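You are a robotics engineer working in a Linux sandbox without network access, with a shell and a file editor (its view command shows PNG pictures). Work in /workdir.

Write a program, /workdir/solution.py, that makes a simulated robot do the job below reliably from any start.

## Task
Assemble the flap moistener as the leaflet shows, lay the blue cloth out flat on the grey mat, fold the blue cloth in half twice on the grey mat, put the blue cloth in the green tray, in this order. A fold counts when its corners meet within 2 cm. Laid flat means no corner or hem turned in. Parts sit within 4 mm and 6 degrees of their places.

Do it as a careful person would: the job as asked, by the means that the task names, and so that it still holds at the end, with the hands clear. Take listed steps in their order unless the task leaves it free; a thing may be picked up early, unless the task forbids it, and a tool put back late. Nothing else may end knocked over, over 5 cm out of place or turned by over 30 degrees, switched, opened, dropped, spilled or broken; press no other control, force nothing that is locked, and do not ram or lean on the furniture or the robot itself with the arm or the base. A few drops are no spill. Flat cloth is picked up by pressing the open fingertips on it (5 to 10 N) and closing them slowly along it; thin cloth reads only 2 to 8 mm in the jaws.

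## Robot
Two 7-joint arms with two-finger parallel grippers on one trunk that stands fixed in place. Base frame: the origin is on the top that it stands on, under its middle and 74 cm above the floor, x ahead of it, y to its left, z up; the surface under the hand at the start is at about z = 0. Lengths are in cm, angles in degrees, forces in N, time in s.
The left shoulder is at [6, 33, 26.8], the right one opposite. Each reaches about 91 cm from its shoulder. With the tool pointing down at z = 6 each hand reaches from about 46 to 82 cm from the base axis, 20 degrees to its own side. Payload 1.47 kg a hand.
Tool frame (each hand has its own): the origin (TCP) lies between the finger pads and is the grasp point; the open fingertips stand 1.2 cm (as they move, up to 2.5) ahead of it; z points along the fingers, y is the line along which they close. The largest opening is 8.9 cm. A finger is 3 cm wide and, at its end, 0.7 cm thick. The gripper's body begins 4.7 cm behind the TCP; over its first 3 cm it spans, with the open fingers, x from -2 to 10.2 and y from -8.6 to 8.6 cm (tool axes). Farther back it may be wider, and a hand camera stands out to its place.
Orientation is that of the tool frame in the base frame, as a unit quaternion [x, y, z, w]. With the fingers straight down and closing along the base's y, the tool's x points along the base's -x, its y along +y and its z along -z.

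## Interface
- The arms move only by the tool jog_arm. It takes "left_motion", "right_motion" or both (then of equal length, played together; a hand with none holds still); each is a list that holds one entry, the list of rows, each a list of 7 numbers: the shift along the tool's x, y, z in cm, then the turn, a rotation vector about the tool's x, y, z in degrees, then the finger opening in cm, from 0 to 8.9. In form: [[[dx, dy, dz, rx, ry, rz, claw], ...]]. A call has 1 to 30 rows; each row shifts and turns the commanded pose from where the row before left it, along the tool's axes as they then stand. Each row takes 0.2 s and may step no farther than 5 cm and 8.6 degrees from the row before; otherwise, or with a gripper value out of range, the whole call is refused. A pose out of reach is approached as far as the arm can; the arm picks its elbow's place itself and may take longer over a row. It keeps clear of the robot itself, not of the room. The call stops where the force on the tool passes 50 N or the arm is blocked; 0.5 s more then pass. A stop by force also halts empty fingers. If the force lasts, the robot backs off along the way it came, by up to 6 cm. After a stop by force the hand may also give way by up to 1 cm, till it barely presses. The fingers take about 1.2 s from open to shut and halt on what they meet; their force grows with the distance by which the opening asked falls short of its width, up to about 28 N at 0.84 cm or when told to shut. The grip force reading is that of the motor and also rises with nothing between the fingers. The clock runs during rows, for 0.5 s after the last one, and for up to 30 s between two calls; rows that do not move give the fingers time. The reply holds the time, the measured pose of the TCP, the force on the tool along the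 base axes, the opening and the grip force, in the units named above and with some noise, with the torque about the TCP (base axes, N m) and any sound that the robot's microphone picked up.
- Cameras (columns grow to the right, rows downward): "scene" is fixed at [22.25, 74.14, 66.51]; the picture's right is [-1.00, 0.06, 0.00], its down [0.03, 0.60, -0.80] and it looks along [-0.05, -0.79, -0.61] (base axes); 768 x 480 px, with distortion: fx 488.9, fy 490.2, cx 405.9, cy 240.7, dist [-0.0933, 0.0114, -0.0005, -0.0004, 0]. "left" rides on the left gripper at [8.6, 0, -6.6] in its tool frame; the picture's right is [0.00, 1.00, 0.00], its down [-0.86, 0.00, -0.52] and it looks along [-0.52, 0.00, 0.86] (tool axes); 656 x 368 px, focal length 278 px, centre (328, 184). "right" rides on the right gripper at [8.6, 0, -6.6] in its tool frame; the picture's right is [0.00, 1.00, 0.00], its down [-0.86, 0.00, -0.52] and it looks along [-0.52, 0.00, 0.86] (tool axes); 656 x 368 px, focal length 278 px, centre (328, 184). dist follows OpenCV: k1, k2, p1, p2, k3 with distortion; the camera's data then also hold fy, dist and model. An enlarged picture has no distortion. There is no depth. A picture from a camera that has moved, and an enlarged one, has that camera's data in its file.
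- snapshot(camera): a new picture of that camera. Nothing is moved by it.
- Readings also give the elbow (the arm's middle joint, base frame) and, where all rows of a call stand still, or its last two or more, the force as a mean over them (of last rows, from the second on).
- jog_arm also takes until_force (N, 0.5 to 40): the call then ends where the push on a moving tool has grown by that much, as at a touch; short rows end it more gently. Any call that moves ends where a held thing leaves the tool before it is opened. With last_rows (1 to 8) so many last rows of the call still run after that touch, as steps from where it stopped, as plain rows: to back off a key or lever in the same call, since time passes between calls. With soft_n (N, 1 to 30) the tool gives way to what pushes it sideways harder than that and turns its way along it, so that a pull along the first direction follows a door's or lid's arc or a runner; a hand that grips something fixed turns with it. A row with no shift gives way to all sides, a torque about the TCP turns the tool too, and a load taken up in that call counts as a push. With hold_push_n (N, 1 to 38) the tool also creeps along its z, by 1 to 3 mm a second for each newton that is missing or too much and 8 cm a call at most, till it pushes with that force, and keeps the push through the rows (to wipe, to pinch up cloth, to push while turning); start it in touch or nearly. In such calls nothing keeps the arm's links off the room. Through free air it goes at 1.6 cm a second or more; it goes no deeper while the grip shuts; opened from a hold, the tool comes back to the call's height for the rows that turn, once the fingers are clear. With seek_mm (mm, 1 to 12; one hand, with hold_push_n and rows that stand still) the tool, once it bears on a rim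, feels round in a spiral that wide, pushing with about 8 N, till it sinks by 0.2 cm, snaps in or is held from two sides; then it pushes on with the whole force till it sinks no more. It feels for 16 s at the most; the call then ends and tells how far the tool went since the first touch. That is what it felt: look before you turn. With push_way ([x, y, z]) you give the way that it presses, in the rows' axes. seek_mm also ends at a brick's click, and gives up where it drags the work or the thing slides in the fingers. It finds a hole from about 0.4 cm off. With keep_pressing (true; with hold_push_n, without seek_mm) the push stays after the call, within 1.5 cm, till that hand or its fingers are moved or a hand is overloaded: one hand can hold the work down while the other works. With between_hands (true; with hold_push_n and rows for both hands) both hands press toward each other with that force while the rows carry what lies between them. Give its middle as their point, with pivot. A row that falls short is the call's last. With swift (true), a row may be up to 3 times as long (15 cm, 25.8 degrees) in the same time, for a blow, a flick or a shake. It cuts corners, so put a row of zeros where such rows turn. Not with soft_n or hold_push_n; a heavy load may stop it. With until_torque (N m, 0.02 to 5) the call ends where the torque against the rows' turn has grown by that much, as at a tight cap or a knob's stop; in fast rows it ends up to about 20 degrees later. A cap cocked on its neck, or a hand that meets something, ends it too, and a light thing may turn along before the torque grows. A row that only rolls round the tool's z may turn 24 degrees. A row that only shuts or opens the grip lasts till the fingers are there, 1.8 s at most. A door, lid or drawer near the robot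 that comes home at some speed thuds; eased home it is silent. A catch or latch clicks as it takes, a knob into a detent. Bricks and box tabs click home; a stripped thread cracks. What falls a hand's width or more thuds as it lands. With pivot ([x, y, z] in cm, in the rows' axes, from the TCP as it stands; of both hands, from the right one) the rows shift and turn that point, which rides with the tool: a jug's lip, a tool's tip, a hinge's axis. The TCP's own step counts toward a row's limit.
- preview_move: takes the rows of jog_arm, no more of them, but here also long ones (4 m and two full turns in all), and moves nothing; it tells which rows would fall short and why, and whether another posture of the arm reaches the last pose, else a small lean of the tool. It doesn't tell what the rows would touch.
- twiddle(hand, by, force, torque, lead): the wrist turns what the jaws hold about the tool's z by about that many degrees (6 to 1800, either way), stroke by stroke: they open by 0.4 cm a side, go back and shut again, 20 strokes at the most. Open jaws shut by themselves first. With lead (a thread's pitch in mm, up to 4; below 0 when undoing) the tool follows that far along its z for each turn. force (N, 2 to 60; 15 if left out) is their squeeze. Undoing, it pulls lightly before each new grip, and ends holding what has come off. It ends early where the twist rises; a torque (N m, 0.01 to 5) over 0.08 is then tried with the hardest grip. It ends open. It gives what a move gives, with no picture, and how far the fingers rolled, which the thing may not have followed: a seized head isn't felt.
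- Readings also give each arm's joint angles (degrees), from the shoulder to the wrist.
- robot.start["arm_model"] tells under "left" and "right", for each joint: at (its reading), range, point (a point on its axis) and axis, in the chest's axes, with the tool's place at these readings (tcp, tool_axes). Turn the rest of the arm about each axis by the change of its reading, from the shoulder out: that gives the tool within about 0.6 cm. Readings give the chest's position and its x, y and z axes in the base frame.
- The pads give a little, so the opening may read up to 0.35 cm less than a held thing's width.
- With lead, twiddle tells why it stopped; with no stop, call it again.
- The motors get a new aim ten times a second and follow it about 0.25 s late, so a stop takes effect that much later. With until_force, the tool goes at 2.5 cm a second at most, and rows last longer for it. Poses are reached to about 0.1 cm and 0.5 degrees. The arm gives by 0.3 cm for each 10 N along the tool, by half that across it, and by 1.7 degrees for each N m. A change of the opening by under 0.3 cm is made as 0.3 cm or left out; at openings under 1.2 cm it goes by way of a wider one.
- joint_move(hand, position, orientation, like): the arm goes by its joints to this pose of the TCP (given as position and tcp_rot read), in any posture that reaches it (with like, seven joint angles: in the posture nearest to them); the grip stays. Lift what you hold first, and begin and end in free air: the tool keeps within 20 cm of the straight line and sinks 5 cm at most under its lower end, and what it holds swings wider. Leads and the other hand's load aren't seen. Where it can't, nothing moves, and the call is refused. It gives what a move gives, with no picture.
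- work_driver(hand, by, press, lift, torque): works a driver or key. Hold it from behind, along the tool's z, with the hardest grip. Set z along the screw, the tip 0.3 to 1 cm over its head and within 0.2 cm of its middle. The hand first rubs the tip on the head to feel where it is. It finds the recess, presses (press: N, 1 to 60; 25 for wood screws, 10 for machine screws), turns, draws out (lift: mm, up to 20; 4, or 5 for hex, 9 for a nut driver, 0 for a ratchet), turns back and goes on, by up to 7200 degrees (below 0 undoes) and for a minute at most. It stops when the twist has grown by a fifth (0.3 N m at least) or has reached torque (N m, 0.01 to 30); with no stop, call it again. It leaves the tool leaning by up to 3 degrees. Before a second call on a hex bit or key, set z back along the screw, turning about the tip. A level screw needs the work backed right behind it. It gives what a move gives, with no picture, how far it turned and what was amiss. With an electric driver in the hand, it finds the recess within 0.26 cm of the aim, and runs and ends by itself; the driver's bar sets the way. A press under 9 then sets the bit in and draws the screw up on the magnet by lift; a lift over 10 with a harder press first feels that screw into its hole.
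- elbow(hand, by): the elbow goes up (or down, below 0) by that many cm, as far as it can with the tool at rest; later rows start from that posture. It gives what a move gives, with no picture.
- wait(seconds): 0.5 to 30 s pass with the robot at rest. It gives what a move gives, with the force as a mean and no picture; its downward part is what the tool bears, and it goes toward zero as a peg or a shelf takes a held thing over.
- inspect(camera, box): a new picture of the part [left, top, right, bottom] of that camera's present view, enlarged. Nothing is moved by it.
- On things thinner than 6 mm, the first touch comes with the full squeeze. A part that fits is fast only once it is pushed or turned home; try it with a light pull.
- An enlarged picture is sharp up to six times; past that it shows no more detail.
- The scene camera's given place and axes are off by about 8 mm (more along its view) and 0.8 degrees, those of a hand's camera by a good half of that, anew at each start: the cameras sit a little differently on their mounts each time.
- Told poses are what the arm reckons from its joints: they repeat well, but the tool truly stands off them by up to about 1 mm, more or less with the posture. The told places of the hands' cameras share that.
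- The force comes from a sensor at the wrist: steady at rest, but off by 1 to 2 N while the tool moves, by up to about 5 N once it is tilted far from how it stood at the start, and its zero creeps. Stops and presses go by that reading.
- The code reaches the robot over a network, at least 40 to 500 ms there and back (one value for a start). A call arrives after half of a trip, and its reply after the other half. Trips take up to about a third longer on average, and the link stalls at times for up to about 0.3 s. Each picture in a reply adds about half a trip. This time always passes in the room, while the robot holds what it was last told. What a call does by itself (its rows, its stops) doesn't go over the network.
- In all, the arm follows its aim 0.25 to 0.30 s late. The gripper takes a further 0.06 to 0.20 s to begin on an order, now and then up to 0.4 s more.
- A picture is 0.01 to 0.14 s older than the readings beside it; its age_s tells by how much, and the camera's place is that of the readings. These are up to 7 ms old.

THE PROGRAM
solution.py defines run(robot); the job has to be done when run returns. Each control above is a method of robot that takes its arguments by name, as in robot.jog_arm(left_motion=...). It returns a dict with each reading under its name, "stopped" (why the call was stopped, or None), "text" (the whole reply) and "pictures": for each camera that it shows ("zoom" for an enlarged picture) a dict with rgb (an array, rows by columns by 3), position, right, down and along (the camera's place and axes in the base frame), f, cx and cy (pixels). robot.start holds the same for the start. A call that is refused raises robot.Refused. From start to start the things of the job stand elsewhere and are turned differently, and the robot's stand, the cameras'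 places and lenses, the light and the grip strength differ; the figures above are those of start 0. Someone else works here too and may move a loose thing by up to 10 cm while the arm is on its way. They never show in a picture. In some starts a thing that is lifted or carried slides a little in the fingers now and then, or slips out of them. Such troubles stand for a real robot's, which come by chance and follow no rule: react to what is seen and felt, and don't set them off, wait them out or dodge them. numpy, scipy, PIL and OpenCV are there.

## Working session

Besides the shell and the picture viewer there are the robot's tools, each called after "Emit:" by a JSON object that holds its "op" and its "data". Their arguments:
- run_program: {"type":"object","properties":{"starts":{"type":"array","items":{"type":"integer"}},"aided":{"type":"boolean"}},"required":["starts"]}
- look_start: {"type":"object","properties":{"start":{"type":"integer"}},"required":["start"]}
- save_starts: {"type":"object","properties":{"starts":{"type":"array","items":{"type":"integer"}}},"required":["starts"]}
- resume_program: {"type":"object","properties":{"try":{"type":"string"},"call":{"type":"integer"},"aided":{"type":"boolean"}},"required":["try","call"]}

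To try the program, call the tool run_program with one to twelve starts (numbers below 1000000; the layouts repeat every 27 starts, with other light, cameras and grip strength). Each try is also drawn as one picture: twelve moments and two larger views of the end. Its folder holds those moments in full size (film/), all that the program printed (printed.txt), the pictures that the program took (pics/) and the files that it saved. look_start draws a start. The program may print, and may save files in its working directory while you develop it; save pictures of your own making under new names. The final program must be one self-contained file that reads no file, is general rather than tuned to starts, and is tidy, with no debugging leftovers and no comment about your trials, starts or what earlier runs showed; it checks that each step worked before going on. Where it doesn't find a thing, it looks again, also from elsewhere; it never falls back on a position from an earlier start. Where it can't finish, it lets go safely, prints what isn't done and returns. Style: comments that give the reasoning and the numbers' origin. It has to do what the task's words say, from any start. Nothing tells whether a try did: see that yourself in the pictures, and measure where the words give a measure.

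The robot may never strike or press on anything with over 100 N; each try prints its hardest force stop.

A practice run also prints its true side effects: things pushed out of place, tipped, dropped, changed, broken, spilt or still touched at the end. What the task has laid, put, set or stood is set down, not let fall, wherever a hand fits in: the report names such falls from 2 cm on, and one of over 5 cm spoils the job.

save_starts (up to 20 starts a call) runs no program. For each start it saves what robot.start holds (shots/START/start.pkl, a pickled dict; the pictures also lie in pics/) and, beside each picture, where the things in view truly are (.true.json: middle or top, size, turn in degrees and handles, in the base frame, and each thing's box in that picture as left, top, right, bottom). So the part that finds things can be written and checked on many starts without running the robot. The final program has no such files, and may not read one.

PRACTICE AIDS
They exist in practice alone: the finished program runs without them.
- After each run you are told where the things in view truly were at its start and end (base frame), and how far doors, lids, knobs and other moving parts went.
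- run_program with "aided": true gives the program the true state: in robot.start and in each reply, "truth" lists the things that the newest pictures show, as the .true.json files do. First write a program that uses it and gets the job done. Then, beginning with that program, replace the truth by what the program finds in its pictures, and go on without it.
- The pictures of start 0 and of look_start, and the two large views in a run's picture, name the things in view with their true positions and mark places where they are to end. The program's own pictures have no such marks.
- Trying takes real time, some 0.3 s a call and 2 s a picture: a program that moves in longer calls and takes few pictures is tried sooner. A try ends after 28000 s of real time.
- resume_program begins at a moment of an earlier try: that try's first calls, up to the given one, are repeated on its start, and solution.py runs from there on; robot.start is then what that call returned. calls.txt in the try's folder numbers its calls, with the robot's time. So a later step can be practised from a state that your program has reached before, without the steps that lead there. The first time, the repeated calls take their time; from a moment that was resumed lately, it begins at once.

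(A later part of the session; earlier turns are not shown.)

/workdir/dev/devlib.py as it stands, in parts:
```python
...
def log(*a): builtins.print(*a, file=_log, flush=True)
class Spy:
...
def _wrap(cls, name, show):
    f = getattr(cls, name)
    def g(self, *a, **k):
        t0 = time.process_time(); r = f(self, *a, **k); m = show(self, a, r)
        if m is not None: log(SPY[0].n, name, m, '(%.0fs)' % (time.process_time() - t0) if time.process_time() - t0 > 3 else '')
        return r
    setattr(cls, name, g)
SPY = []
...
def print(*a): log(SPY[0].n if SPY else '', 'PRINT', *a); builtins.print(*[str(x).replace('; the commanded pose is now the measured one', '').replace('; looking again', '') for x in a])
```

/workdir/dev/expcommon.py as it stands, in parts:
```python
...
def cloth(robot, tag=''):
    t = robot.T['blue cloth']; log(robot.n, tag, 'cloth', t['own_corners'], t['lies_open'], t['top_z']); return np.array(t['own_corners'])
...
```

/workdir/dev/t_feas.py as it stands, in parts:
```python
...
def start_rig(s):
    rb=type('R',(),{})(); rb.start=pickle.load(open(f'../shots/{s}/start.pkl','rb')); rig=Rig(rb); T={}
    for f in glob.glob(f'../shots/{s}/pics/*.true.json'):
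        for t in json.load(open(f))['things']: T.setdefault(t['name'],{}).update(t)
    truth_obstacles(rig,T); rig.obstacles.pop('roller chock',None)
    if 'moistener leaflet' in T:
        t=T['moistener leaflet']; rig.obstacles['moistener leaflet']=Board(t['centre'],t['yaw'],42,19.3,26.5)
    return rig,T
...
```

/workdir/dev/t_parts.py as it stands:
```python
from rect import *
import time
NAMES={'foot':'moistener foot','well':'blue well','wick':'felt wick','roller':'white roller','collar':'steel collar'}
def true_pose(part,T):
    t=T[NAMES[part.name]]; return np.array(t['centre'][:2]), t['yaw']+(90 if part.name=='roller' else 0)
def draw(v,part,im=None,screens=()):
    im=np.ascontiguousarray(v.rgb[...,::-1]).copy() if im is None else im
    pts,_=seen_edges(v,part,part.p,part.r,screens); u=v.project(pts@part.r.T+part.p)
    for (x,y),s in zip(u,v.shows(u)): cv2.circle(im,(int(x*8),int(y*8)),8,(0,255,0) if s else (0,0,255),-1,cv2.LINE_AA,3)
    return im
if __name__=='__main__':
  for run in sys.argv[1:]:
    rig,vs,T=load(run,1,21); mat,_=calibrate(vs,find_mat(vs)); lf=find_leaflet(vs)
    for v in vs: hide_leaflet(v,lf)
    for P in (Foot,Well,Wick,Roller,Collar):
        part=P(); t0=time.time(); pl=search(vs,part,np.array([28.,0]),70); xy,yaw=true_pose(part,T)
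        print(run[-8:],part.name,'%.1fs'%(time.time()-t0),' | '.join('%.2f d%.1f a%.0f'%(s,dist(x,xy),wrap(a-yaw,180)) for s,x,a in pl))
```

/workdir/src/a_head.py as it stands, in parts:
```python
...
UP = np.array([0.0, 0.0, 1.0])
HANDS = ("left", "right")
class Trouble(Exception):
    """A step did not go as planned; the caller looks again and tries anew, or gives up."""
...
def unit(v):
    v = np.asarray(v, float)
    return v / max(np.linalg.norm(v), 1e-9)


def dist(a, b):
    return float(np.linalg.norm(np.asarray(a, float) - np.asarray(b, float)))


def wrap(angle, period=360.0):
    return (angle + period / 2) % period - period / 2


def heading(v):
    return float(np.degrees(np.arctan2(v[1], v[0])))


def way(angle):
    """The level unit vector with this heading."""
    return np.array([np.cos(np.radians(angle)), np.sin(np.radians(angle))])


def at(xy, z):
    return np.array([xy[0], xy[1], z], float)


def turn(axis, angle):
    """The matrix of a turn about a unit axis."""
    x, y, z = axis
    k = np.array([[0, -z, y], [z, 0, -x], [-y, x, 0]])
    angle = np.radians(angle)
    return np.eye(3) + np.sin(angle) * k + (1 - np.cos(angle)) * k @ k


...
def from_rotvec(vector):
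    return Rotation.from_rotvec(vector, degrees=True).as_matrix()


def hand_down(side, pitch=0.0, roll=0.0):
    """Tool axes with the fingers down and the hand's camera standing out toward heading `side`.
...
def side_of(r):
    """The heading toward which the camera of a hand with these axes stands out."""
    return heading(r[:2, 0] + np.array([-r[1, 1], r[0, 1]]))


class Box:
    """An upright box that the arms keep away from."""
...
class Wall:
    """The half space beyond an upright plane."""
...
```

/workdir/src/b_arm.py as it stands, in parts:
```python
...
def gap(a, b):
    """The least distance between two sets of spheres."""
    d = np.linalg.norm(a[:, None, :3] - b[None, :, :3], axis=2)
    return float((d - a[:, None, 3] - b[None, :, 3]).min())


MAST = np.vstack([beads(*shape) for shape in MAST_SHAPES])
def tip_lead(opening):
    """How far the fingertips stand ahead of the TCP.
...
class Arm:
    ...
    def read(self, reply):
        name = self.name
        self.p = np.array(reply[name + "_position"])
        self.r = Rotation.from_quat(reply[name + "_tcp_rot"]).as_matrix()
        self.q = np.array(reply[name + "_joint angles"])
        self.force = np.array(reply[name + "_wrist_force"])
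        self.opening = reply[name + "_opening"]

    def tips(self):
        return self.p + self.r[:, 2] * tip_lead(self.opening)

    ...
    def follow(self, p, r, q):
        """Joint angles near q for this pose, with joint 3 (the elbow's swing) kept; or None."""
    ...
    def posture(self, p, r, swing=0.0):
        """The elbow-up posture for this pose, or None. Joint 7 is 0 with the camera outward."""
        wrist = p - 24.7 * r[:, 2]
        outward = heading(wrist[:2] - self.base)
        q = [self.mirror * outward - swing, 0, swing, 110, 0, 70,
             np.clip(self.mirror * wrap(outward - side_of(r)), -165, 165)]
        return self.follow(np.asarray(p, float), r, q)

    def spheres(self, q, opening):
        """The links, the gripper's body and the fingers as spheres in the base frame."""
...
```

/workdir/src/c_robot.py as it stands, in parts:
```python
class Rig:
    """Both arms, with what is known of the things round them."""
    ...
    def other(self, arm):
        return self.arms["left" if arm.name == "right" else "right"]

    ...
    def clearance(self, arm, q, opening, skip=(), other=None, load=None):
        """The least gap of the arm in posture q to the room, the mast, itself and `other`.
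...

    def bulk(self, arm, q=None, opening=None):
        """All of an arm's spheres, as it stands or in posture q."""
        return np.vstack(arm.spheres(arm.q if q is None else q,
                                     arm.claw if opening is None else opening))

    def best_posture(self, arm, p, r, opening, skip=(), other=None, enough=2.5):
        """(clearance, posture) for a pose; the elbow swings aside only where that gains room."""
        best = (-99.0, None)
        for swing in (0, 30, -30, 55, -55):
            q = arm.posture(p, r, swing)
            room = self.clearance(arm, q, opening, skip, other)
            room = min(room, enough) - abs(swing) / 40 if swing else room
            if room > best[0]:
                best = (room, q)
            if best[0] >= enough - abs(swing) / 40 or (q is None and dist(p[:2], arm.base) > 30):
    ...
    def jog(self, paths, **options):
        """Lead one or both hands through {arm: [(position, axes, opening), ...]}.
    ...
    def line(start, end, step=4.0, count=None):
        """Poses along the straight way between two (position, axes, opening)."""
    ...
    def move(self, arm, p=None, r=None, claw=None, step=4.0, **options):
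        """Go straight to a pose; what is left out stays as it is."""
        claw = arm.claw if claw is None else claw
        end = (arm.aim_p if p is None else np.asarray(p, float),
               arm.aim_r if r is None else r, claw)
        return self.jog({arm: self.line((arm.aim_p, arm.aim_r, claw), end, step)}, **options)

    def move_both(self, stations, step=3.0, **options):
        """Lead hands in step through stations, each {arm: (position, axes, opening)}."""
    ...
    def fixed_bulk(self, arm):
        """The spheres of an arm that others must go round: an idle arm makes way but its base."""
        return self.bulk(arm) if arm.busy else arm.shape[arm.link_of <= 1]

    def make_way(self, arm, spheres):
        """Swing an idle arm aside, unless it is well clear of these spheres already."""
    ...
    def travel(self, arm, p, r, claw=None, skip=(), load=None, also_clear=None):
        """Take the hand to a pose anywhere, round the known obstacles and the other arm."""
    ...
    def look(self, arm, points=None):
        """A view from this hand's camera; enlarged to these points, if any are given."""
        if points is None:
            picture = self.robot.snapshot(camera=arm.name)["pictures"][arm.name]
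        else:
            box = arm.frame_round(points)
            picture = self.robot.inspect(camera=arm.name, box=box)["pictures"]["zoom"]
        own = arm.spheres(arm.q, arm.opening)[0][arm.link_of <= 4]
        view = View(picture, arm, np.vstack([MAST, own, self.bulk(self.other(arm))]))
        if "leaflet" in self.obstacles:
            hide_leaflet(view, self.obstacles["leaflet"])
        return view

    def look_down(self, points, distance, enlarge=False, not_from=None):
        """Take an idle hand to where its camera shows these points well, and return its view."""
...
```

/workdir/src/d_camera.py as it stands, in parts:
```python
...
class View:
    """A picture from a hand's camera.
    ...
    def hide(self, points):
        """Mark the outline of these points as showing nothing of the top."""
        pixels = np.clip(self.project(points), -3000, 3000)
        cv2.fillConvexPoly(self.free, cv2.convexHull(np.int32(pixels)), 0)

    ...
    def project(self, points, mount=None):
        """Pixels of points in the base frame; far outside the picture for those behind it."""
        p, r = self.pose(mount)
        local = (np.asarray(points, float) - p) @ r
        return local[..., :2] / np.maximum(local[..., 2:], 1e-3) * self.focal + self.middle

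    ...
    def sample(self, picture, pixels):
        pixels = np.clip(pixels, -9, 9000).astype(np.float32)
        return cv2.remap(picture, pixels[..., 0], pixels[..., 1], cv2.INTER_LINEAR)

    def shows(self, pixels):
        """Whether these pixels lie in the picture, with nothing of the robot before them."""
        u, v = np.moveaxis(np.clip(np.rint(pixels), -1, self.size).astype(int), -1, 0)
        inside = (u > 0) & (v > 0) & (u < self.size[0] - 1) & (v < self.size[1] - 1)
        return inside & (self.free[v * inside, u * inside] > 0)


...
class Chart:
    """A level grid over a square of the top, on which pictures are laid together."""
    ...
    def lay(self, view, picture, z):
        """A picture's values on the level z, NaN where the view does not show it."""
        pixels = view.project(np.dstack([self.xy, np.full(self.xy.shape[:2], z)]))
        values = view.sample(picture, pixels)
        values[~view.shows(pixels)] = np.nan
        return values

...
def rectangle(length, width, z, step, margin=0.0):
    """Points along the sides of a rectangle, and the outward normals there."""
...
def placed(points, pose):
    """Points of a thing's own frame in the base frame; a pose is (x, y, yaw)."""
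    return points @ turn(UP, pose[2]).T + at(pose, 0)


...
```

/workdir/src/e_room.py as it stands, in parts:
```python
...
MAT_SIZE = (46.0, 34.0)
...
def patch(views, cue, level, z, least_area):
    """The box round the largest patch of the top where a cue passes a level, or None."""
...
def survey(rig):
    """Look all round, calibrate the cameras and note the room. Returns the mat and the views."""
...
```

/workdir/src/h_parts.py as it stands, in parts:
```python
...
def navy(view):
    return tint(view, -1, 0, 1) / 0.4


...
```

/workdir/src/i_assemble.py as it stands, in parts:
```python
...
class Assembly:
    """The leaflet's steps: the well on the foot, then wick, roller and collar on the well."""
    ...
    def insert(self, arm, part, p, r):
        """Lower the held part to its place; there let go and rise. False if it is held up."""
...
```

```bash
cd /workdir
cat > src/f_cloth_see.py <<'E'
# ---------------------------------------------------------------------------------------------
# Seeing the cloth
# ---------------------------------------------------------------------------------------------

CLOTH_SIDE = 28.4        # the cloth is square; measured on it lying flat
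OUTLINE_STEP = 0.2       # spacing of the points of an outline
CLOTH_BLUE = 0.8         # navy() reads about 1.4 on the cloth and under 0.3 on the mat and the top


def resample(loop, step):
    loop = np.vstack([loop, loop[:1]])
    along = np.r_[0, np.cumsum(np.linalg.norm(np.diff(loop, axis=0), axis=1))]
    marks = np.arange(0, along[-1] - step / 2, step)
    return np.c_[np.interp(marks, along, loop[:, 0]), np.interp(marks, along, loop[:, 1])]


def area_of(loop):
    x, y = np.asarray(loop).T
    return float(x @ np.roll(y, -1) - y @ np.roll(x, -1)) / 2


def left_of(v):
    return np.stack([-v[..., 1], v[..., 0]], axis=-1)


def line_through(points):
    """(point, unit direction) of the line along these points, from the first toward the last."""
    vx, vy, x, y = cv2.fitLine(np.float32(points), cv2.DIST_L1, 0, 0.001, 0.001).ravel()
    along = np.array([vx, vy], float)
    return np.array([x, y], float), along * np.sign(along @ (points[-1] - points[0]))


def meeting(first, second):
    """Where two lines (point, direction) cross."""
    s = np.linalg.lstsq(np.c_[first[1], -second[1]], second[0] - first[0], rcond=None)[0]
    return first[0] + s[0] * first[1]


def bulge(points):
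    """How far a run of points strays from the straight line between its ends."""
    return float(np.abs((points - points[0]) @ left_of(unit(points[-1] - points[0]))).max())


class Corner:
    """A corner of an outline; `legs` are the lengths of straight outline ahead and behind."""

    def __init__(self, loop, index):
        runs = [loop[(index + sense * np.arange(len(loop) // 2)) % len(loop)] for sense in (1, -1)]
        lines = [line_through(run[3:17]) for run in runs]
        self.index, self.ways = index, [line[1] for line in lines]
        self.xy = meeting(*lines) if dist(meeting(*lines), loop[index]) < 0.6 else loop[index]
        self.inward = unit(self.ways[0] + self.ways[1])
        self.angle = float(np.degrees(np.arccos(np.clip(self.ways[0] @ self.ways[1], -1, 1))))
        self.legs = [OUTLINE_STEP * next((n for n in range(5, len(run), 3) if bulge(run[:n]) > 0.6),
                                         len(run)) for run in runs]

    def oddness(self):
        """0 for a right angle, as one of the cloth's own corners makes; 1 when 40 degrees off."""
        return max(abs(self.angle - 90) - 8, 0) / 32


class Outline:
    """The cloth's outline on the top, anticlockwise."""

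    def __init__(self, loop):
        self.loop = resample(loop if area_of(loop) > 0 else loop[::-1], OUTLINE_STEP)
        self.area, self.centre = area_of(self.loop), self.loop.mean(axis=0)
        ahead, behind = (np.roll(self.loop, k, axis=0) - self.loop for k in (-10, 10))
        angles = np.degrees(np.arctan2((left_of(ahead) * behind).sum(1), (ahead * behind).sum(1)))
        angles %= 360
        sharpest = ndimage.minimum_filter1d(angles, 17, mode="wrap")
        self.corners = [Corner(self.loop, index)
                        for index in np.flatnonzero((angles == sharpest) & (angles < 140))]

    def run(self, first, last):
        """The points from one index on to another."""
        count = len(self.loop)
        return self.loop[(first + np.arange((last - first) % count + 1)) % count]

    def depth(self, xy):
        """How far a point lies inside (below 0: outside)."""
        return cv2.pointPolygonTest(np.float32(self.loop), (float(xy[0]), float(xy[1])), True)

    def hems(self):
        """(doubt, corner, corner) for each stretch of the outline that may be a whole hem."""
        found = []
        for first, last in itertools.permutations(self.corners, 2):
            run = self.run(first.index, last.index)
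            length, span = OUTLINE_STEP * len(run), dist(first.xy, last.xy)
            if 19 < span < CLOTH_SIDE + 2 and length < CLOTH_SIDE + 6:
                found.append((max(abs(length - CLOTH_SIDE) - 0.6, 0) / 4 + bulge(run) / 6
                              + (first.oddness() + last.oddness()) / 2, first, last))
        return sorted(found, key=lambda hem: hem[0])

    def quad(self):
        """The four corners in which the lines along its four sides meet, anticlockwise."""
        box = cv2.boxPoints(cv2.minAreaRect(np.float32(self.loop)))
        box = box if area_of(box) > 0 else box[::-1]
        ends = [int(np.argmin(np.linalg.norm(self.loop - corner, axis=1))) for corner in box]
        runs = [self.run(a, b) for a, b in zip(ends, np.roll(ends, -1))]
        if min(map(len, runs)) < 20:
            return np.array(box, float)
        lines = [line_through(run[len(run) // 10:-len(run) // 10]) for run in runs]
        return np.array([meeting(lines[k - 1], lines[k]) for k in range(4)])


def sides_of(quad):
    return np.linalg.norm(np.roll(quad, -1, axis=0) - quad, axis=1)


def trace_cloth(views, centre, reach, level):
    """(outline, whether all of it shows) of the largest blue patch round a point, or (None, False).

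    Each place is taken from the first of the views that shows it.
    """
    chart = Chart(centre, reach, reach / 300)
    blue = chart.lay(views[0], navy(views[0]), level)
    for view in views[1:]:
        blue = np.where(np.isnan(blue), chart.lay(view, navy(view), level), blue)
    mask = cv2.morphologyEx(np.uint8(np.nan_to_num(blue) > CLOTH_BLUE), cv2.MORPH_OPEN,
                            np.ones((3, 3), np.uint8))
    contours = cv2.findContours(mask, cv2.RETR_EXTERNAL, cv2.CHAIN_APPROX_NONE)[0]
    contour = max(contours, key=cv2.contourArea, default=None)
    if contour is None or cv2.contourArea(contour) * chart.step ** 2 < 60:
        return None, False
    columns, rows = contour[:, 0].T
    unseen = ndimage.binary_dilation(np.isnan(blue), iterations=3, border_value=1)
    loop = ndimage.gaussian_filter1d(chart.xy[rows, columns], 1.5, axis=0, mode="wrap")
    return Outline(loop), not unseen[rows, columns].any()
E
cat > src/g_pair.py <<'E'
# ---------------------------------------------------------------------------------------------
# Fitting the arms to ways of the fingertips
# ---------------------------------------------------------------------------------------------

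LEANS = [np.zeros(2)] + [size * way(angle) for size in (14, 28) for angle in range(0, 360, 45)]
NO_WAY = (-99.0, None)


def tip_pose(tip, side, opening, lean=(0.0, 0.0)):
    """(position, axes, opening) with the fingertips at `tip` and the wrist leaning by `lean`."""
    r = from_rotvec([-lean[1], lean[0], 0.0]) @ hand_down(side)
    return np.asarray(tip, float) - r[:, 2] * tip_lead(opening), r, opening


class Spot:
    """Where a hand's fingertips are to be, with the heading of its camera and its opening."""

    def __init__(self, xy, z, side, opening=0.0):
        self.tip, self.side, self.opening = at(xy, z), side, opening
        self.key = tuple(np.round(np.r_[self.tip, side % 360, opening], 1))

    def leans(self):
        """On the top, both fingertips have to touch: the hand may lean only along the pads."""
        return LEANS if self.tip[2] > 0 else [s * way(self.side) for s in (0, 10, -10, 20, -20)]


class Planner:
    """Fits one or two arms to a row of stations {arm: Spot}, leaning the hands only if need be."""

    def __init__(self, rig):
        self.rig, self.known = rig, {}

    def option(self, arm, spot, lean):
        """(clearance, pose, posture, spheres) of one arm, were the other out of its way."""
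        key = (arm.name, spot.key, *np.round(lean))
        if key not in self.known:
            rig, pose = self.rig, tip_pose(spot.tip, spot.side, spot.opening, lean)
            q = arm.posture(pose[0], pose[1])
            room = rig.clearance(arm, q, spot.opening, (), rig.trunk(rig.other(arm)))
            self.known[key] = (room, pose, q, None if q is None else rig.bulk(arm, q, spot.opening))
        return self.known[key]

    def fit(self, arm, spot, other=None):
        """(score, pose, posture, spheres) of the least leaning option that has room."""
        best = (-99.0, None, None, None)
        for lean in spot.leans():
            cost = np.linalg.norm(lean) / 50
            if best[0] >= 2.0 - cost:
                break
            room, pose, q, bulk = self.option(arm, spot, lean)
            if q is not None and room - cost > best[0]:
                room = room if other is None else min(room, gap(bulk, other) - 1.0)
                score = min(room, 2.0) - cost - max(abs(q[6]) - 125, 0) / 30
                best = max(best, (score, pose, q, bulk), key=lambda fit: fit[0])
        return best

    def plan(self, stations, floor=-1.0):
        """(score, poses): the least clearance, less a little for leaning; NO_WAY under `floor`."""
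        least, poses, before = 2.0, [], {}
        for station in stations:
            fits = {arm: self.fit(arm, spot) for arm, spot in station.items()}
            if min(fit[0] for fit in fits.values()) < floor:
                return NO_WAY
            if len(fits) == 2 and gap(*(fit[3] for fit in fits.values())) < 3:
                for arm in list(fits) * 2:
                    fits[arm] = self.fit(arm, station[arm], fits[self.rig.other(arm)][3])
            least = min(least, *(fit[0] for fit in fits.values()))
            # The wrist cannot roll through its stop between two stations.
            if least < floor or any(abs(fits[arm][2][6] - before[arm][2][6]) > 130 for arm in before):
                return NO_WAY
            before = fits
            poses.append({arm: fit[1] for arm, fit in fits.items()})
        return least, poses


E
python3 - <<'E'
import re
p='/workdir/src/c_robot.py'; s=open(p).read()
s=s.replace('''    def bulk(self, arm, q=None, opening=None):
        """All of an arm's spheres, as it stands or in posture q."""
        return np.vstack(arm.spheres(arm.q if q is None else q,
                                     arm.claw if opening is None else opening))
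''','''    def bulk(self, arm, q=None, opening=None):
        """All of an arm's spheres, as it stands or in posture q, for the other arm to keep off.

        The guard stops an arm about 2 cm sooner before the other's base and shoulder.
        """
        links, body, fingers = arm.spheres(arm.q if q is None else q,
                                           arm.claw if opening is None else opening)
        links[arm.link_of <= 2, 3] += 2.0
        return np.vstack([links, body, fingers])

    def trunk(self, arm):
        """The part of bulk() that stays where it is in any posture."""
        return arm.shape[arm.link_of <= 1] + (0, 0, 0, 2.0)
''')
s=s.replace("return self.bulk(arm) if arm.busy else arm.shape[arm.link_of <= 1]","return self.bulk(arm) if arm.busy else self.trunk(arm)")
s=s.replace('''        own = arm.spheres(arm.q, arm.opening)[0][arm.link_of <= 4]
        view = View(picture, arm, np.vstack([MAST, own, self.bulk(self.other(arm))]))
''','''        own, other = arm.spheres(arm.q, arm.opening)[0][arm.link_of <= 4], self.other(arm)
        view = View(picture, arm, np.vstack([MAST, own, *other.spheres(other.q, other.opening)]))
''')
open(p,'w').write(s)
E
```

```text
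(no output)
```

```bash
cd /workdir; cat > src/j_cloth.py <<'E'
# ---------------------------------------------------------------------------------------------
# Handling the cloth
# ---------------------------------------------------------------------------------------------

CLOTH_HOVER = 9.0        # clear of the crumpled cloth, which stands up to 6.5 high
HOLDING = 0.05           # the jaws read 0.00 when empty and 0.12 or more on one layer
CORNER_PINCH = (3.0, 3.3)    # the jaws' opening, and how far inside the inner finger stands
HEM_PINCH = (3.4, 3.6)
DRAW = 1.0
HEM_OFF = 5.5


class Grip:
    """A place to pinch. The inner finger stays there while the outer one gathers the cloth."""

    def __init__(self, edge, inward, pinch):
        self.opening, depth = pinch
        self.inward, self.xy = inward, edge + inward * depth
        self.sides = (heading(inward) + 90, heading(inward) - 90)

    def spots(self, side):
        """Over the place, and down on it."""
        xy = self.xy - self.inward * self.opening / 2
        return Spot(xy, CLOTH_HOVER, side, self.opening), Spot(xy, 0, side, self.opening)


class ClothHands:
    """What the hands can do with the cloth: see it, pinch it, lead it and let it go."""

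    def __init__(self, rig, mat, centre, screens):
        self.rig, self.mat, self.centre, self.screens = rig, mat, np.array(centre[:2]), screens
        self.arms, self.planner = list(rig.arms.values()), Planner(rig)

    def masked(self, view):
        for thing in self.screens:
            view.hide(thing.corners())
        return view

    def look(self, size=30.0, distance=46.0, level=0.2):
        """The cloth's outline, from as many views as it takes to see all round it."""
        views, outline = [], None
        for _ in range(3):
            area = Box(self.centre, self.mat[2], size, size, 0).corners()[::2]
            try:
                views.insert(0, self.masked(self.rig.look_down(
                    area, distance, not_from=views[0].pose()[0] if views else None)))
            except Trouble:
                break
            outline, whole = trace_cloth(views, self.centre, 36, level)
            if outline is None:
                outline = trace_cloth(views, (28, 0), 72, level)[0]
            if outline is not None:
                shift, self.centre = dist(outline.centre, self.centre), outline.centre
                if whole and shift < distance / 4:
                    break
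        if outline is None:
            raise Trouble("the cloth is not to be seen")
        return outline

    def approach(self, hovers):
        """Bring one or both hands to these poses."""
        for order in itertools.permutations(hovers):
            try:
                for arm in order:
                    self.rig.travel(arm, *hovers[arm])
                    arm.busy = True
                return
            except Trouble as trouble:
                last = trouble
                for arm in hovers:
                    arm.busy = False
        raise last

    def touch(self, arm, p):
        self.rig.move(arm, p - 0.8 * UP, step=0.3, until_force=3)

    def still_there(self, arm, outline):
        """Whether the cloth near this hand lies as it was seen: someone may have moved it."""
        view, near = self.masked(self.rig.look(arm)), outline.loop[::3]
        out = -left_of(np.roll(near, -2, axis=0) - np.roll(near, 2, axis=0))
        out *= 1.6 / np.linalg.norm(out, axis=1, keepdims=True)
        inside = (near - out)[np.linalg.norm(near - arm.p[:2], axis=1) < 9]
        outside = (near + out)[np.linalg.norm(near - arm.p[:2], axis=1) < 6]
        right = []
        for points, blue in ((inside, True), (outside, False)):
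            pixels = view.project(np.c_[points, np.full(len(points), 0.2)])
            seen = view.sample(navy(view), pixels[None])[0] > CLOTH_BLUE
            right.append((seen == blue)[view.shows(pixels)])
        self.agreement = [(len(r), np.mean(r) if len(r) else 1) for r in right]
        return all(len(r) < 6 or np.mean(r) > least for r, least in zip(right, (0.6, 0.3)))

    def pinch(self, grips, hovers, downs, outline):
        """Press the open fingertips on the cloth and close them slowly along it."""
        rig = self.rig
        self.approach(hovers)
        rig.move_both([{arm: (p + 1.5 * UP, r, claw) for arm, (p, r, claw) in downs.items()}])
        for arm in downs:
            self.touch(arm, downs[arm][0])
        if not self.still_there(arm, outline):
            raise Trouble("the cloth has been moved")
        for arm, (p, r, opening) in downs.items():
            inward = at(grips[arm].inward, 0)
            for wider in (0.0, 0.6, 1.2):
                if wider:
                    place = p + inward * wider
                    rig.move(arm, at(place, p[2] + 1.2), claw=opening + wider)
                    self.touch(arm, place)
                start, half = arm.aim_p, arm.claw / 2
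                rig.jog({arm: [(start + inward * half * s * DRAW, arm.aim_r, 2 * half * (1 - s))
                               for s in (0, 0, 0.2, 0.4, 0.6, 0.8, 1, 1)]}, hold_push_n=7)
                self.pinched(arm, wider)
                if arm.opening > HOLDING:
                    break
            else:
                raise Trouble(f"the {arm.name} hand does not catch the cloth")

    def pinched(self, arm, wider):
        pass

    def lead(self, poses, step=3.0):
        """Take the holding hands through these stations."""
        stopped = self.rig.move_both(poses, step)
        if stopped or any(arm.opening < HOLDING for arm in poses[0]):
            raise Trouble(stopped or "the cloth slipped out of the fingers")

    def release(self, opening=3.2):
        """Open the hands that hold or press the cloth, and lift them off it."""
        arms = [arm for arm in self.arms if arm.busy]
        if arms:
            self.rig.jog({arm: [(arm.aim_p, arm.aim_r, max(opening, arm.claw))] for arm in arms})
            for arm in arms:
                arm.busy = False
            self.rig.move_both([{arm: (at(arm.aim_p, max(arm.p[2], CLOTH_HOVER + 3)), arm.aim_r,
                                       arm.claw) for arm in arms}])

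    def put_down(self):
        """After trouble: lower what is still held as far as there is room, and let go."""
        for arm in self.arms:
            if arm.busy and HOLDING < arm.opening < 1.5:
                other = self.rig.bulk(self.rig.other(arm))
                q, lowest = arm.q, arm.aim_p
                for z in np.arange(arm.p[2] - 2, 3.5, -2.0):
                    q = arm.follow(at(arm.aim_p, z), arm.aim_r, q)
                    if self.rig.clearance(arm, q, 3.2, (), other) < 0.5:
                        break
                    lowest = at(arm.aim_p, z)
                try:
                    self.rig.move(arm, lowest, step=3)
                except Trouble:
                    pass
        self.release()

    def abreast(self, middle, across, span, z, cameras, twist=0.0):
        """A station of both hands; `across` is the heading from the right one to the left one.

        With a twist of 45 the jaws close along the diagonals of a cloth that lies to the left
        of that heading.
        """
        return {arm: Spot(middle + sign * way(across) * span / 2, z, across + camera + sign * twist)
                for arm, sign, camera in zip(self.arms, (1, -1), cameras)}


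class Spreader(ClothHands):
    """Lays the cloth out: two hands hold it taut and draw it down onto the mat."""

    HELD_IN = CORNER_PINCH[1] / np.sqrt(2)       # a held corner leaves the jaws this far inside

    def ease(self, xy):
        """0 where a hand can come straight down; below that, by how many cm it is hemmed in."""
        point = at(xy, 1)[None]
        return min(0, dist(xy, (0, 0)) - 15, *(dist(xy, arm.base) - 20 for arm in self.arms),
                   *(thing.distance(point)[0] - 7 for thing in self.rig.obstacles.values()))

    def free(self, points):
        """How far cloth that lay on these points would be from the things and the robot's feet."""
        feet = np.vstack([MAST[:1]] + [arm.shape[:1] for arm in self.arms])
        return min(gap(np.c_[points, 0 * points[:, 0]], feet),
                   *(thing.distance(points).min() - 1 for thing in self.rig.obstacles.values()))

    def beds(self, final):
        """Places to lay the cloth, best first: (cost, middle, heading of the hands' travel)."""
        mat, beds = self.mat, []
        length, depth = (CLOTH_SIDE, CLOTH_SIDE) if final else (38.0, 22.0)
        rim = rectangle(depth, length, 0.5, 2.0)[0]
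        back = np.sign(self.rig.obstacles["wall"].normal @ way(mat[2] + 90))
        for u, v, toward in itertools.product(
                (-8.2, -6, -3, 0, 3, 6, 8.2), (-2.2, 0, 2.2, 4) + (() if final else (8, 12, 16)),
                mat[2] + np.arange(0, 360, 90 if final else 45)):
            middle = mat[:2] + u * way(mat[2]) + back * v * way(mat[2] + 90)
            ahead, aside = way(toward) * (depth / 2 - 2), way(toward + 90) * (length / 2 - 2)
            # The next pinch will be at the trailing end, so that has to be easy to get at.
            trailing = [middle - ahead + s * aside * final for s in (1, -1)]
            held = [middle + ahead + s * aside for s in (1, -1)]
            cost = (-sum(map(self.ease, trailing)) / 4 - sum(map(self.ease, held)) / (8 + 8 * final)
                    + (max(v - 2.4, 0) / 1.5 + abs(u) / 40 + abs(v) / 15 if final else v / 40))
            if self.free(placed(rim, (*middle, toward))) > 0.3:
                beds.append((cost, middle, toward))
        return sorted(beds, key=lambda bed: bed[0])[:30 if final else 50]

    def laying(self, bed, across, cameras, span, run_up):
        """Stations from hanging to lying. The way follows the curve in which the cloth trails
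        over the mat, so that it is drawn a little all the while and its corners straighten."""
        final, toward = span < CLOTH_SIDE, way(bed[2])
        hang = CLOTH_SIDE - self.HELD_IN if final else 22.0
        end = bed[1] + toward * (CLOTH_SIDE / 2 - self.HELD_IN if final else 10)
        twist = 45 * final * np.sign(way(across + 90) @ -toward)
        return [self.abreast(end - toward * back, across, span, z, cameras, twist * share)
                for back, z, share in ((hang + run_up, hang + 4, 0), (hang - 3, hang - 4, 0),
                                       (0.45 * hang, 0.55 * hang, 0.2), (3, 4.5, 0.8), (0, 0.5, 1))]

    def lifting(self, holds, hanging, cameras):
        """Stations from holds {arm: (xy, side)} on the top to the station where the cloth hangs."""
        (left, _), (right, _) = (holds[arm] for arm in self.arms)
        high = [hanging[arm].tip for arm in self.arms]
        across, middle = heading(left - right), (left + right) / 2
        swing, goal = wrap(heading(high[0] - high[1]) - across), (high[0] + high[1])[:2] / 2
        span = min(dist(left, right) - 1.5, dist(*high))
        first = self.abreast(middle, across, span, 10, cameras)
        return [{arm: Spot(spot.tip, 10, spot.side + wrap(holds[arm][1] - spot.side) / 2)
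                 for arm, spot in first.items()},
                self.abreast((middle + goal) / 2, across + swing / 2, span, 24, cameras),
                self.abreast(goal, across + swing, span, high[0][2], cameras)]

    def best_bed(self, holds, span, before=(), floor=-3.0):
        """(score, poses up to hanging, how to lay) for hands that hold the cloth at these places."""
        best = (floor, None, None)
        start = heading(holds[self.arms[0]][0] - holds[self.arms[1]][0])
        beds = self.beds(span < CLOTH_SIDE)
        choices = [[c for c in (0, 180) if abs(wrap(holds[arm][1] - start - c)) < 100]
                   for arm in self.arms]
        for bed, sense, run_up in itertools.product(beds, (90, -90), (8, 4)):
            across, swing = bed[2] + sense, abs(wrap(bed[2] + sense - start))
            cost = bed[0] - beds[0][0] + swing / 300 + (8 - run_up) / 10
            for cameras in itertools.product(*choices) if swing < 115 else ():
                if 2.0 - cost < best[0] + 0.1:
                    break
                lay = self.laying(bed, across, cameras, span, run_up)
                if self.planner.plan(lay[::-1], max(best[0] + cost, -1))[1] is None:
                    continue
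                below = np.linspace(*(at(spot.tip, 3) for spot in lay[0].values()), 9)
                way_up = [*before, *self.lifting(holds, lay[0], cameras)]
                score, poses = self.planner.plan(way_up + lay, max(best[0] + cost, -1))
                if poses is not None and self.free(below) > 0:
                    best = (score - cost, poses[:len(way_up)], (bed, across, cameras, run_up))
        return best

    def stretch(self, across):
        """Draw the hands apart until the cloth is taut; returns the span that it then has."""
        left, right = self.arms
        for _ in range(3):
            slack = (right.force - left.force)[:2] @ way(across) / 2
            count = int((38 - dist(left.tips(), right.tips())) / 0.8)
            self.rig.jog({arm: [(arm.aim_p + at(way(across), 0) * sign * 0.4 * (k + 1), arm.aim_r, 0)
                                for k in range(max(count, 1))]
                          for arm, sign in ((left, 1), (right, -1))}, until_force=2.5)
            if (right.force - left.force)[:2] @ way(across) / 2 - slack > 0.8:
                return dist(left.tips(), right.tips()) - 0.8
        raise Trouble("the cloth does not come taut")

    def hang_and_lay(self, way_up, how):
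        bed, across, cameras, run_up = how
        self.lead(way_up, 4.0)
        span = self.stretch(across)
        poses = self.planner.plan(self.laying(bed, across, cameras, span, run_up), -3.0)[1]
        if poses is None:
            raise Trouble("the hands have no room to lay the cloth")
        self.lead(poses, 2.0)
        self.centre = bed[1]
        self.release()

    def spread_hem(self, outline, first, last):
        """Take two corners and lay the cloth from them; False if the hands cannot."""
        best = (-3.0, None)
        for corners in ((first, last), (last, first)):
            grips = {arm: Grip(c.xy, c.inward, CORNER_PINCH) for arm, c in zip(self.arms, corners)}
            for sides in itertools.product(*(grip.sides for grip in grips.values())):
                down = [dict(zip(self.arms, spots)) for spots in zip(
                    *(grip.spots(side) for grip, side in zip(grips.values(), sides)))]
                if self.planner.plan(down)[0] > best[0]:
                    holds = {arm: (grips[arm].xy, side) for arm, side in zip(self.arms, sides)}
                    score, poses, how = self.best_bed(holds, 24.0, down, best[0])
                    if poses is not None:
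                        best = (score, poses, how, grips)
        if best[1] is None:
            return False
        _, poses, how, grips = best
        self.pinch(grips, *poses[:2], outline)
        self.hang_and_lay(poses[2:], how)
        return True

    def first_grips(self, outline):
        """Places to take a cloth that shows no whole hem, best first.

        A cloth held by two opposite corners lies down double, and then every pinch takes both
        layers. Held by a hem a little way from its corner, it lies down with one corner free.
        """
        def promise(corner):
            return (min(*corner.legs, 7) / 7 - corner.oddness()
                    + dist(corner.xy, outline.centre) / 25)

        for corner in sorted(outline.corners, key=promise, reverse=True):
            for leg, along, sense in sorted(zip(corner.legs, corner.ways, (1, -1)),
                                            key=lambda leg: -leg[0]):
                if leg > HEM_OFF + 1 and HEM_OFF and corner.angle > 65:
                    yield Grip(corner.xy + along * HEM_OFF, left_of(along) * sense, HEM_PINCH)
            yield Grip(corner.xy, corner.inward, CORNER_PINCH)

    def trailing(self, arm, grip, floor=-1.0):
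        """(score, poses, where the far corner will lie) for lifting the cloth and trailing it."""
        best, beds = (floor, None, None), self.beds(False)
        sign = 1 if arm is self.arms[0] else -1
        for bed, sense, side in itertools.product(beds[:25], (90, -90), grip.sides):
            across, cost = bed[2] + sense, bed[0] - beds[0][0]
            onward, middle = way(across) * sign, bed[1] - way(bed[2]) * 4
            start, tip, end = middle - onward * 20, middle - onward * 16, middle + onward * 15
            for camera in (0, 180):
                swing = wrap(across + camera - side)
                if 2.0 - cost - abs(swing) / 200 < best[0] + 0.1 or abs(wrap(across - 90)) > 70:
                    continue
                spots = [*grip.spots(side), Spot(grip.xy, 12, side),
                         Spot((grip.xy + start) / 2, 28, side + swing / 2),
                         *(Spot(xy, z, side + swing) for xy, z in (
                             (start, 38), (start + onward * 14, 29), (end - onward * 7, 18), (end, 10)))]
                score, poses = self.planner.plan([{arm: spot} for spot in spots])
                second = max(self.planner.plan([{arm: spots[-1], self.rig.other(arm): Spot(
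                    tip, 0, across + other, 4.0)}])[0] for other in (0, 180)) if poses else -99
                score = min(score, second) - cost - abs(swing) / 200
                if score > best[0]:
                    best = (score, poses, tip)
        return best

    def spread_far(self, outline):
        """Trail the cloth from one hand, take its farthest corner with the other, and lay it."""
        for grip in self.first_grips(outline):
            (_, poses, tip), arm = max(((self.trailing(arm, grip), arm) for arm in self.arms),
                                       key=lambda option: option[0][0])
            if poses is not None:
                break
        else:
            raise Trouble("no hand can take the cloth where it lies")
        other = self.rig.other(arm)
        self.rig.make_way(other, np.vstack([self.rig.bulk(arm, arm.posture(*pose[arm][:2]))
                                            for pose in poses]))
        self.pinch({arm: grip}, *poses[:2], outline)
        self.lead(poses[2:], 3.5)
        self.centre = tip
        view = self.masked(self.rig.look_down(Box(tip, 0, 14, 14, 0).corners()[::2], 30))
        trail = trace_cloth([view], tip, 20, 0.3)[0]
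        if trail is None:
            raise Trouble("the cloth's far corner is not to be seen")
        onward = unit(arm.tips()[:2] - tip)
        corner = Corner(trail.loop, int(np.argmin(trail.loop @ onward)))
        grip, best = Grip(corner.xy, corner.inward, CORNER_PINCH), (-3.0, None)
        held = Spot(arm.tips(), arm.tips()[2], side_of(arm.r))
        for side in grip.sides:
            down = [{arm: held, other: spot} for spot in grip.spots(side)]
            holds = {arm: (held.tip[:2], held.side), other: (grip.xy, side)}
            best = max(best, self.best_bed(holds, 33.0, down, best[0]), key=lambda plan: plan[0])
        if best[1] is None:
            raise Trouble("no hand can take the cloth's far corner")
        _, poses, how = best
        self.lead([{arm: poses[0][arm]}])
        self.pinch({other: grip}, *({other: pose[other]} for pose in poses[:2]), trail)
        self.hang_and_lay(poses[2:], how)

    def overhang(self, points):
        """How far these points stand out over the mat's edges."""
        local = (np.asarray(points) - self.mat[:2]) @ turn(UP, self.mat[2])[:2, :2]
        return float((np.abs(local) - np.divide(MAT_SIZE, 2)).max())

    def lies_flat(self, outline):
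        """Whether it is a whole square on the mat: a corner or hem turned in would cut it."""
        quad = outline.quad()
        return (np.abs(sides_of(quad) - CLOTH_SIDE).max() < 1.0
                and max(-outline.depth(corner) for corner in quad) < 0.8
                and outline.area > 0.955 * CLOTH_SIDE ** 2
                and self.overhang(quad) < 2.5)

    def lay_flat(self):
        """Spread the cloth until it lies flat; returns its outline."""
        for _ in range(9):
            try:
                outline = self.look()
                if self.lies_flat(outline):
                    return outline
                if not any(self.spread_hem(outline, first, last)
                           for doubt, first, last in outline.hems()[:3] if doubt < 1.3):
                    self.spread_far(outline)
            except Trouble as trouble:
                print(f"cloth: {trouble}; looking again")
                self.put_down()
        raise Trouble("the cloth does not lie flat")


class Folder(Spreader):
    """Folds the flat cloth twice and puts it in the tray."""

    # The held edge's way over to the opposite one: (share of the way, height). It stays under
    # the triangle that a taut cloth would make, so that the lower half is not drawn along.
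    ARC = ((0.04, 2.5), (0.22, 7.5), (0.47, 11.0), (0.7, 9.0), (0.92, 3.6), (1.0, 0.9))

    def fold_once(self, outline):
        """Both hands take a hem by its corners and lay them on the opposite corners."""
        quad, best = outline.quad(), (-1.0, None)
        grips = [Grip(corner, unit(quad.mean(axis=0) - corner), CORNER_PINCH) for corner in quad]
        for k, sense in itertools.product(range(4), (1, -1)):
            pairs = dict(zip(self.arms, ((grips[k], grips[(k - sense) % 4]),
                                         (grips[(k + sense) % 4], grips[(k + 2 * sense) % 4]))))
            for turned in itertools.product((0, 1), repeat=2):
                ways = {}
                for (arm, (grip, goal)), which in zip(pairs.items(), turned):
                    # The corner turns over like a hinge, onto the other finger's side.
                    side, swing = grip.sides[which], wrap(heading(-goal.inward) - heading(grip.inward))
                    ways[arm] = [*grip.spots(side), *(
                        Spot(grip.xy + (goal.xy - grip.xy) * share, z, side + swing * share)
                        for share, z in self.ARC)]
                score, poses = self.planner.plan(
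                    [dict(zip(ways, spots)) for spots in zip(*ways.values())], best[0])
                if poses is not None and score > best[0]:
                    best = (score, poses, pairs)
        if best[1] is None:
            raise Trouble("the hands cannot reach the cloth's corners")
        _, poses, pairs = best
        self.pinch({arm: pair[0] for arm, pair in pairs.items()}, *poses[:2], outline)
        self.lead(poses[2:], 2.0)
        self.release()
        open_edge = np.mean([pair[1].xy for pair in pairs.values()], axis=0)
        self.centre = (open_edge + quad.mean(axis=0)) / 2
        return unit(open_edge - quad.mean(axis=0))

    def fold_again(self, outline, open_side):
        """One hand takes a short edge, both layers, and lays it on the opposite one."""
        quad, best = outline.quad(), (-1.0, None)
        first = int(np.argmin(sides_of(quad))) % 2
        edges = [(quad[k] + quad[(k + 1) % 4]) / 2 + open_side * 1.0 for k in (first, first + 2)]
        for (start, end), arm in itertools.product((edges, edges[::-1]), self.arms):
            grip, goal = (Grip(a, unit(b - a), HEM_PINCH) for a, b in ((start, end), (end, start)))
            for side in grip.sides:
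                spots = [*grip.spots(side), *(Spot(grip.xy + (goal.xy - grip.xy) * share, z + 0.3, side)
                                              for share, z in self.ARC)]
                score, poses = self.planner.plan([{arm: spot} for spot in spots], best[0])
                if poses is not None and score > best[0]:
                    best = (score, poses, arm, grip, goal)
        if best[1] is None:
            raise Trouble("no hand can reach the cloth's ends")
        _, poses, arm, grip, goal = best
        self.rig.make_way(self.rig.other(arm), np.vstack(
            [self.rig.bulk(arm, arm.posture(*pose[arm][:2])) for pose in poses]))
        self.pinch({arm: grip}, *poses[:2], outline)
        self.lead(poses[2:], 2.0)
        self.release()
        self.centre = goal.xy + goal.inward * 3.5
        return -goal.inward

    def to_tray(self, outline, open_sides, tray):
        """One hand takes all four layers by an open edge and draws them down into the tray."""
        quad, best = outline.quad(), (-1.5, None)
        middle, corners = quad.mean(axis=0), unit(sum(open_sides))
        for k, arm, toward in itertools.product(range(4), self.arms, range(0, 360, 90)):
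            edge, out = (quad[k] + quad[k - 1]) / 2, -left_of(unit(quad[k] - quad[k - 1]))
            if out @ corners < 0.3:
                continue
            aside = left_of(out) @ corners * 1.4
            grip = Grip(edge + left_of(out) * aside, -out, HEM_PINCH)
            hang, onward = 2 * dist(edge, middle) - HEM_PINCH[1], way(heading(tray.axes[:, 0]) + toward)
            end = tray.centre[:2] + onward * (dist(edge, middle) - HEM_PINCH[1]) + left_of(onward) * aside
            for side in grip.sides:
                turned = side + heading(onward) - heading(out)
                take = [*grip.spots(side), Spot(grip.xy + grip.inward * 3, 6, side),
                        Spot(grip.xy + grip.inward * 7, hang + 5, side)]
                lay = [Spot(end - onward * back, z, turned) for back, z in (
                    (hang + 1, hang + 5), (hang + 0.5, hang + 1.5), (0.55 * hang, 0.75 * hang),
                    (2, 4.2), (0, 1.5))]
                plans = [self.planner.plan([{arm: spot} for spot in spots], best[0])
                         for spots in (take, lay)]
                if min(plans[0][0], plans[1][0]) > best[0]:
                    best = (min(plans[0][0], plans[1][0]), plans[0][1], plans[1][1], arm, grip, hang)
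        if best[1] is None:
            raise Trouble("no hand can take the cloth to the tray")
        _, take, lay, arm, grip, hang = best
        self.pinch({arm: grip}, *take[:2], outline)
        self.lead(take[2:], 2.0)
        load = np.array([(x, 0, z, 2.0) for x in (-6, 0, 6) for z in (hang / 2, hang + 1)])
        self.rig.travel(arm, *lay[0][arm], load=load)
        self.lead(lay[1:], 1.5)
        self.release()
        self.centre = tray.centre[:2]

E
cat > dev/clothlog.py <<'E'
def tc(tag):
    s = SPY[0]; t = s.T.get('blue cloth')
    if t: log(s.n, tag, 'truth', t['own_corners'], t['lies_open'], t['top_z'])
def _look(s, a, r):
    tc('look'); q = r.quad()
    pickle.dump(dict(n=SPY[0].n, loop=r.loop, corners=[(c.xy, c.angle) for c in r.corners], truth=SPY[0].T.get('blue cloth')), OUTS); OUTS.flush()
    return 'area %.2f sides %s cut %s over %.1f hems %s' % (r.area / CLOTH_SIDE ** 2, sides_of(q), np.array([-r.depth(c) for c in q]), s.overhang(q), [round(h[0], 2) for h in r.hems()[:3]])
OUTS = open('outs.pkl', 'wb')
_wrap(ClothHands, 'look', _look)
_wrap(ClothHands, 'pinched', lambda s, a, r: '%s +%.1f %s o %.2f f %s' % (a[0].name, a[1], a[0].tips(), a[0].opening, a[0].force))
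_wrap(ClothHands, 'still_there', lambda s, a, r: None if min(x[1] for x in s.agreement) > 0.85 else '%s %s' % (r, np.array(s.agreement).ravel()))
_wrap(Spreader, 'stretch', lambda s, a, r: '%.1f %s %s' % (r, s.arms[0].force, s.arms[1].force))
_wrap(Spreader, 'spread_hem', lambda s, a, r: str(r))
_wrap(Spreader, 'spread_far', lambda s, a, r: '')
_rel = ClothHands.release
def _release(s, *a):
    log(SPY[0].n, 'release', *[(x.name, x.tips(), round(side_of(x.r)), x.opening) for x in s.arms if x.busy]); _rel(s, *a)
ClothHands.release = _release
def cloth_job(robot):
    robot = Spy(robot); rig = Rig(robot)
    mat, views = survey(rig)
    pickle.dump({h: rig.arms[h].mount for h in HANDS}, open('mounts.pkl', 'wb'))
    tray = rig.obstacles['tray'] = patch(views, greenness, 0.12, 1.1, 200)
    job = Assembly(rig, mat, views)
    b = patch(views, navy, 0.9, 3.3, 70)
    pickle.dump((mat, rig.obstacles.keys().__repr__()), open('mat.pkl', 'wb'))
    return rig, Folder(rig, mat, b.centre, [Box(job.well.p, job.well.yaw, 10.4, 7.6, 6)]), tray
def finish(rig, job, tray, outline):
    a = job.fold_once(outline); outline = job.look(26, 36, 0.4)
    b = job.fold_again(outline, a); outline = job.look(16, 28, 0.7)
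    del rig.obstacles['tray']; job.planner.known.clear()
    job.to_tray(outline, (a, b), tray); outline = job.look(20, 30, 1.1)
E
cat > dev/exp12.py <<'E'
def run(robot):
    global CORNER_PINCH, DRAW, HEM_OFF
    k = int(abs(robot.start['left_position'][0] * 100 + robot.start['right_position'][1] * 100))
    rig, job, tray = cloth_job(robot)
    outline = job.lay_flat(); builtins.print('flat')
    finish(rig, job, tray, outline); builtins.print('done')
E
cat > dev/t_plan.py <<'E'
# offline: can the cloth steps be planned in every layout?
from t_feas import *
import time
np.set_printoptions(precision=1,suppress=True)
MATS={3:8,12:8,18:8}
def mat_of(s,T):
    if 'grey mat' in T: m=T['grey mat']; return np.array([*m['top'][:2],m['yaw']])
    if s in MATS: return np.array([13.6,-9,-45])
    return np.array([28.3,{0:9,4:14,7:14,16:14,17:14,19:14,21:14}[s],-90])
class Stop(Exception): pass
def square(c,yaw,a=CLOTH_SIDE,b=CLOTH_SIDE): return Outline(placed(np.array([[-a,-b,0],[a,-b,0],[a,b,0],[-a,b,0]])/2,(*c,yaw))[:,:2])
for s in map(int,sys.argv[1:]):
    rig,T=start_rig(s); mat=mat_of(s,T); n=way(mat[2]+90); n=n*np.sign(n@(np.array(T['moistener leaflet']['centre'][:2])-mat[:2])); rig.obstacles['wall']=Wall(mat[:2]+48.5*n,n)
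    for k in ('blue well','felt wick','white roller','steel collar','grey mat'): rig.obstacles.pop(k,None)
    f=T['moistener foot']; rig.obstacles['moistener foot']=Box(f['centre'],f['yaw'],11.2,8,7.2)
    job=Folder(rig,mat,mat,[]); t0=time.time(); k=np.array(T['blue cloth']['own_corners'])[:,:2]; out=str(s)
    g=Grip(k[1],unit(k[3]-k[1]),CORNER_PINCH); r=[job.trailing(a,g) for a in job.arms]; out+=' trail %.1f %.1f (%.0fs)'%(r[0][0],r[1][0],time.time()-t0); t0=time.time()
    i=int(r[1][0]>r[0][0]); A,B=job.arms[i],job.arms[1-i]
    if r[i][1]:
        p,R,_=r[i][1][-1][A]; tip=r[i][2]; g=Grip(tip,unit(p[:2]-tip),CORNER_PINCH); held=Spot(p,10,side_of(R))
        b=max((job.best_bed({A:(p[:2],held.side),B:(g.xy,sd)},33,[{A:held,B:x} for x in g.spots(sd)]) for sd in g.sides),key=lambda x:x[0])
        out+=' chord %.1f %s %s (%.0fs)'%(b[0],b[2] and b[2][0][1],b[2] and b[2][0][2],time.time()-t0); t0=time.time()
        bed=b[2][0]; w,l=way(bed[2]),way(bed[2]+90); o=Outline(np.array([bed[1]+10*w+19*l,bed[1]+10*w-19*l,bed[1]-10*w]))
        got=[]
        def fake(grips,h,d,o): pass
        job.pinch=fake; job.lead=lambda *a:None; job.release=lambda:None; rig.make_way=lambda *a:None; rig.travel=lambda *a,**k:None
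        job.hang_and_lay=lambda up,how:got.append(how)
        ok=[job.spread_hem(o,a,b) for _,a,b in o.hems()]; out+=' hem %s'%ok
        if got:
            bed=got[0][0]; o=square(bed[1],bed[2]); out+=' bed c%.1f %s %d run%d over %.1f (%.0fs)'%(bed[0],bed[1],bed[2]%360,got[0][3],job.overhang(o.quad()),time.time()-t0); t0=time.time()
            a,b=min(((a,b) for _,a,b in o.hems()),key=lambda ab:(ab[0].xy+ab[1].xy)@way(bed[2])); out+=' again %s'%job.spread_hem(o,a,b)
            try:
                a=job.fold_once(o); o=square(bed[1]+a*7,heading(a),14.2); out+=' f1'
                b=job.fold_again(o,a); o=square(bed[1]+a*7+b*7,heading(a),14.2,14.2); out+=' f2'
                t=rig.obstacles.pop('green tray',None) or Box(T['green tray']['top'],T['green tray']['yaw'],21,21,2.2); job.planner.known.clear(); job.to_tray(o,(a,b),t); out+=' tray'
            except Trouble as e: out+=' '+str(e)
    print(out,'(%.0fs)'%(time.time()-t0),flush=True)
E
cd dev; (timeout 550 python3 t_plan.py 1 2 8 9 > /tmp/a.txt 2>&1 & timeout 550 python3 t_plan.py 6 22 13 25 > /tmp/b.txt 2>&1; wait); cat /tmp/a.txt /tmp/b.txt
```

```text
1 trail 1.8 1.2 (6s) chord 1.6 [36.3 19. ] 135.0 (4s) hem [True, True] bed c0.7 [28.3 27.2] 90 run8 over -0.6 (19s) again True f1 f2 tray (9s)
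2 trail 1.4 -1.0 (9s) chord 1.6 [28.3 32.2] 180.0 (16s) hem [True, True] bed c0.6 [30.5 30. ] 180 run8 over -0.6 (16s) again True f1 f2 tray (8s)
8 trail 1.0 1.4 (3s) chord 1.4 [27.9 -6.3] 0.0 (5s) hem [True, True] bed c1.9 [ 6.2 -4.8] 315 run8 over -0.6 (9s) again False the hands cannot reach the cloth's corners (1s)
9 trail 1.6 1.4 (6s) chord 1.9 [25.5  5.8] 0.0 (1s) hem [True, True] bed c0.6 [25.5  5.8] 90 run8 over -0.6 (3s) again True f1 f2 tray (7s)
Traceback (most recent call last):
  File "/workdir/dev/t_plan.py", line 23, in <module>
    bed=b[2][0]; w,l=way(bed[2]),way(bed[2]+90); o=Outline(np.array([bed[1]+10*w+19*l,bed[1]+10*w-19*l,bed[1]-10*w]))
        ~~~~^^^
TypeError: 'NoneType' object is not subscriptable
```

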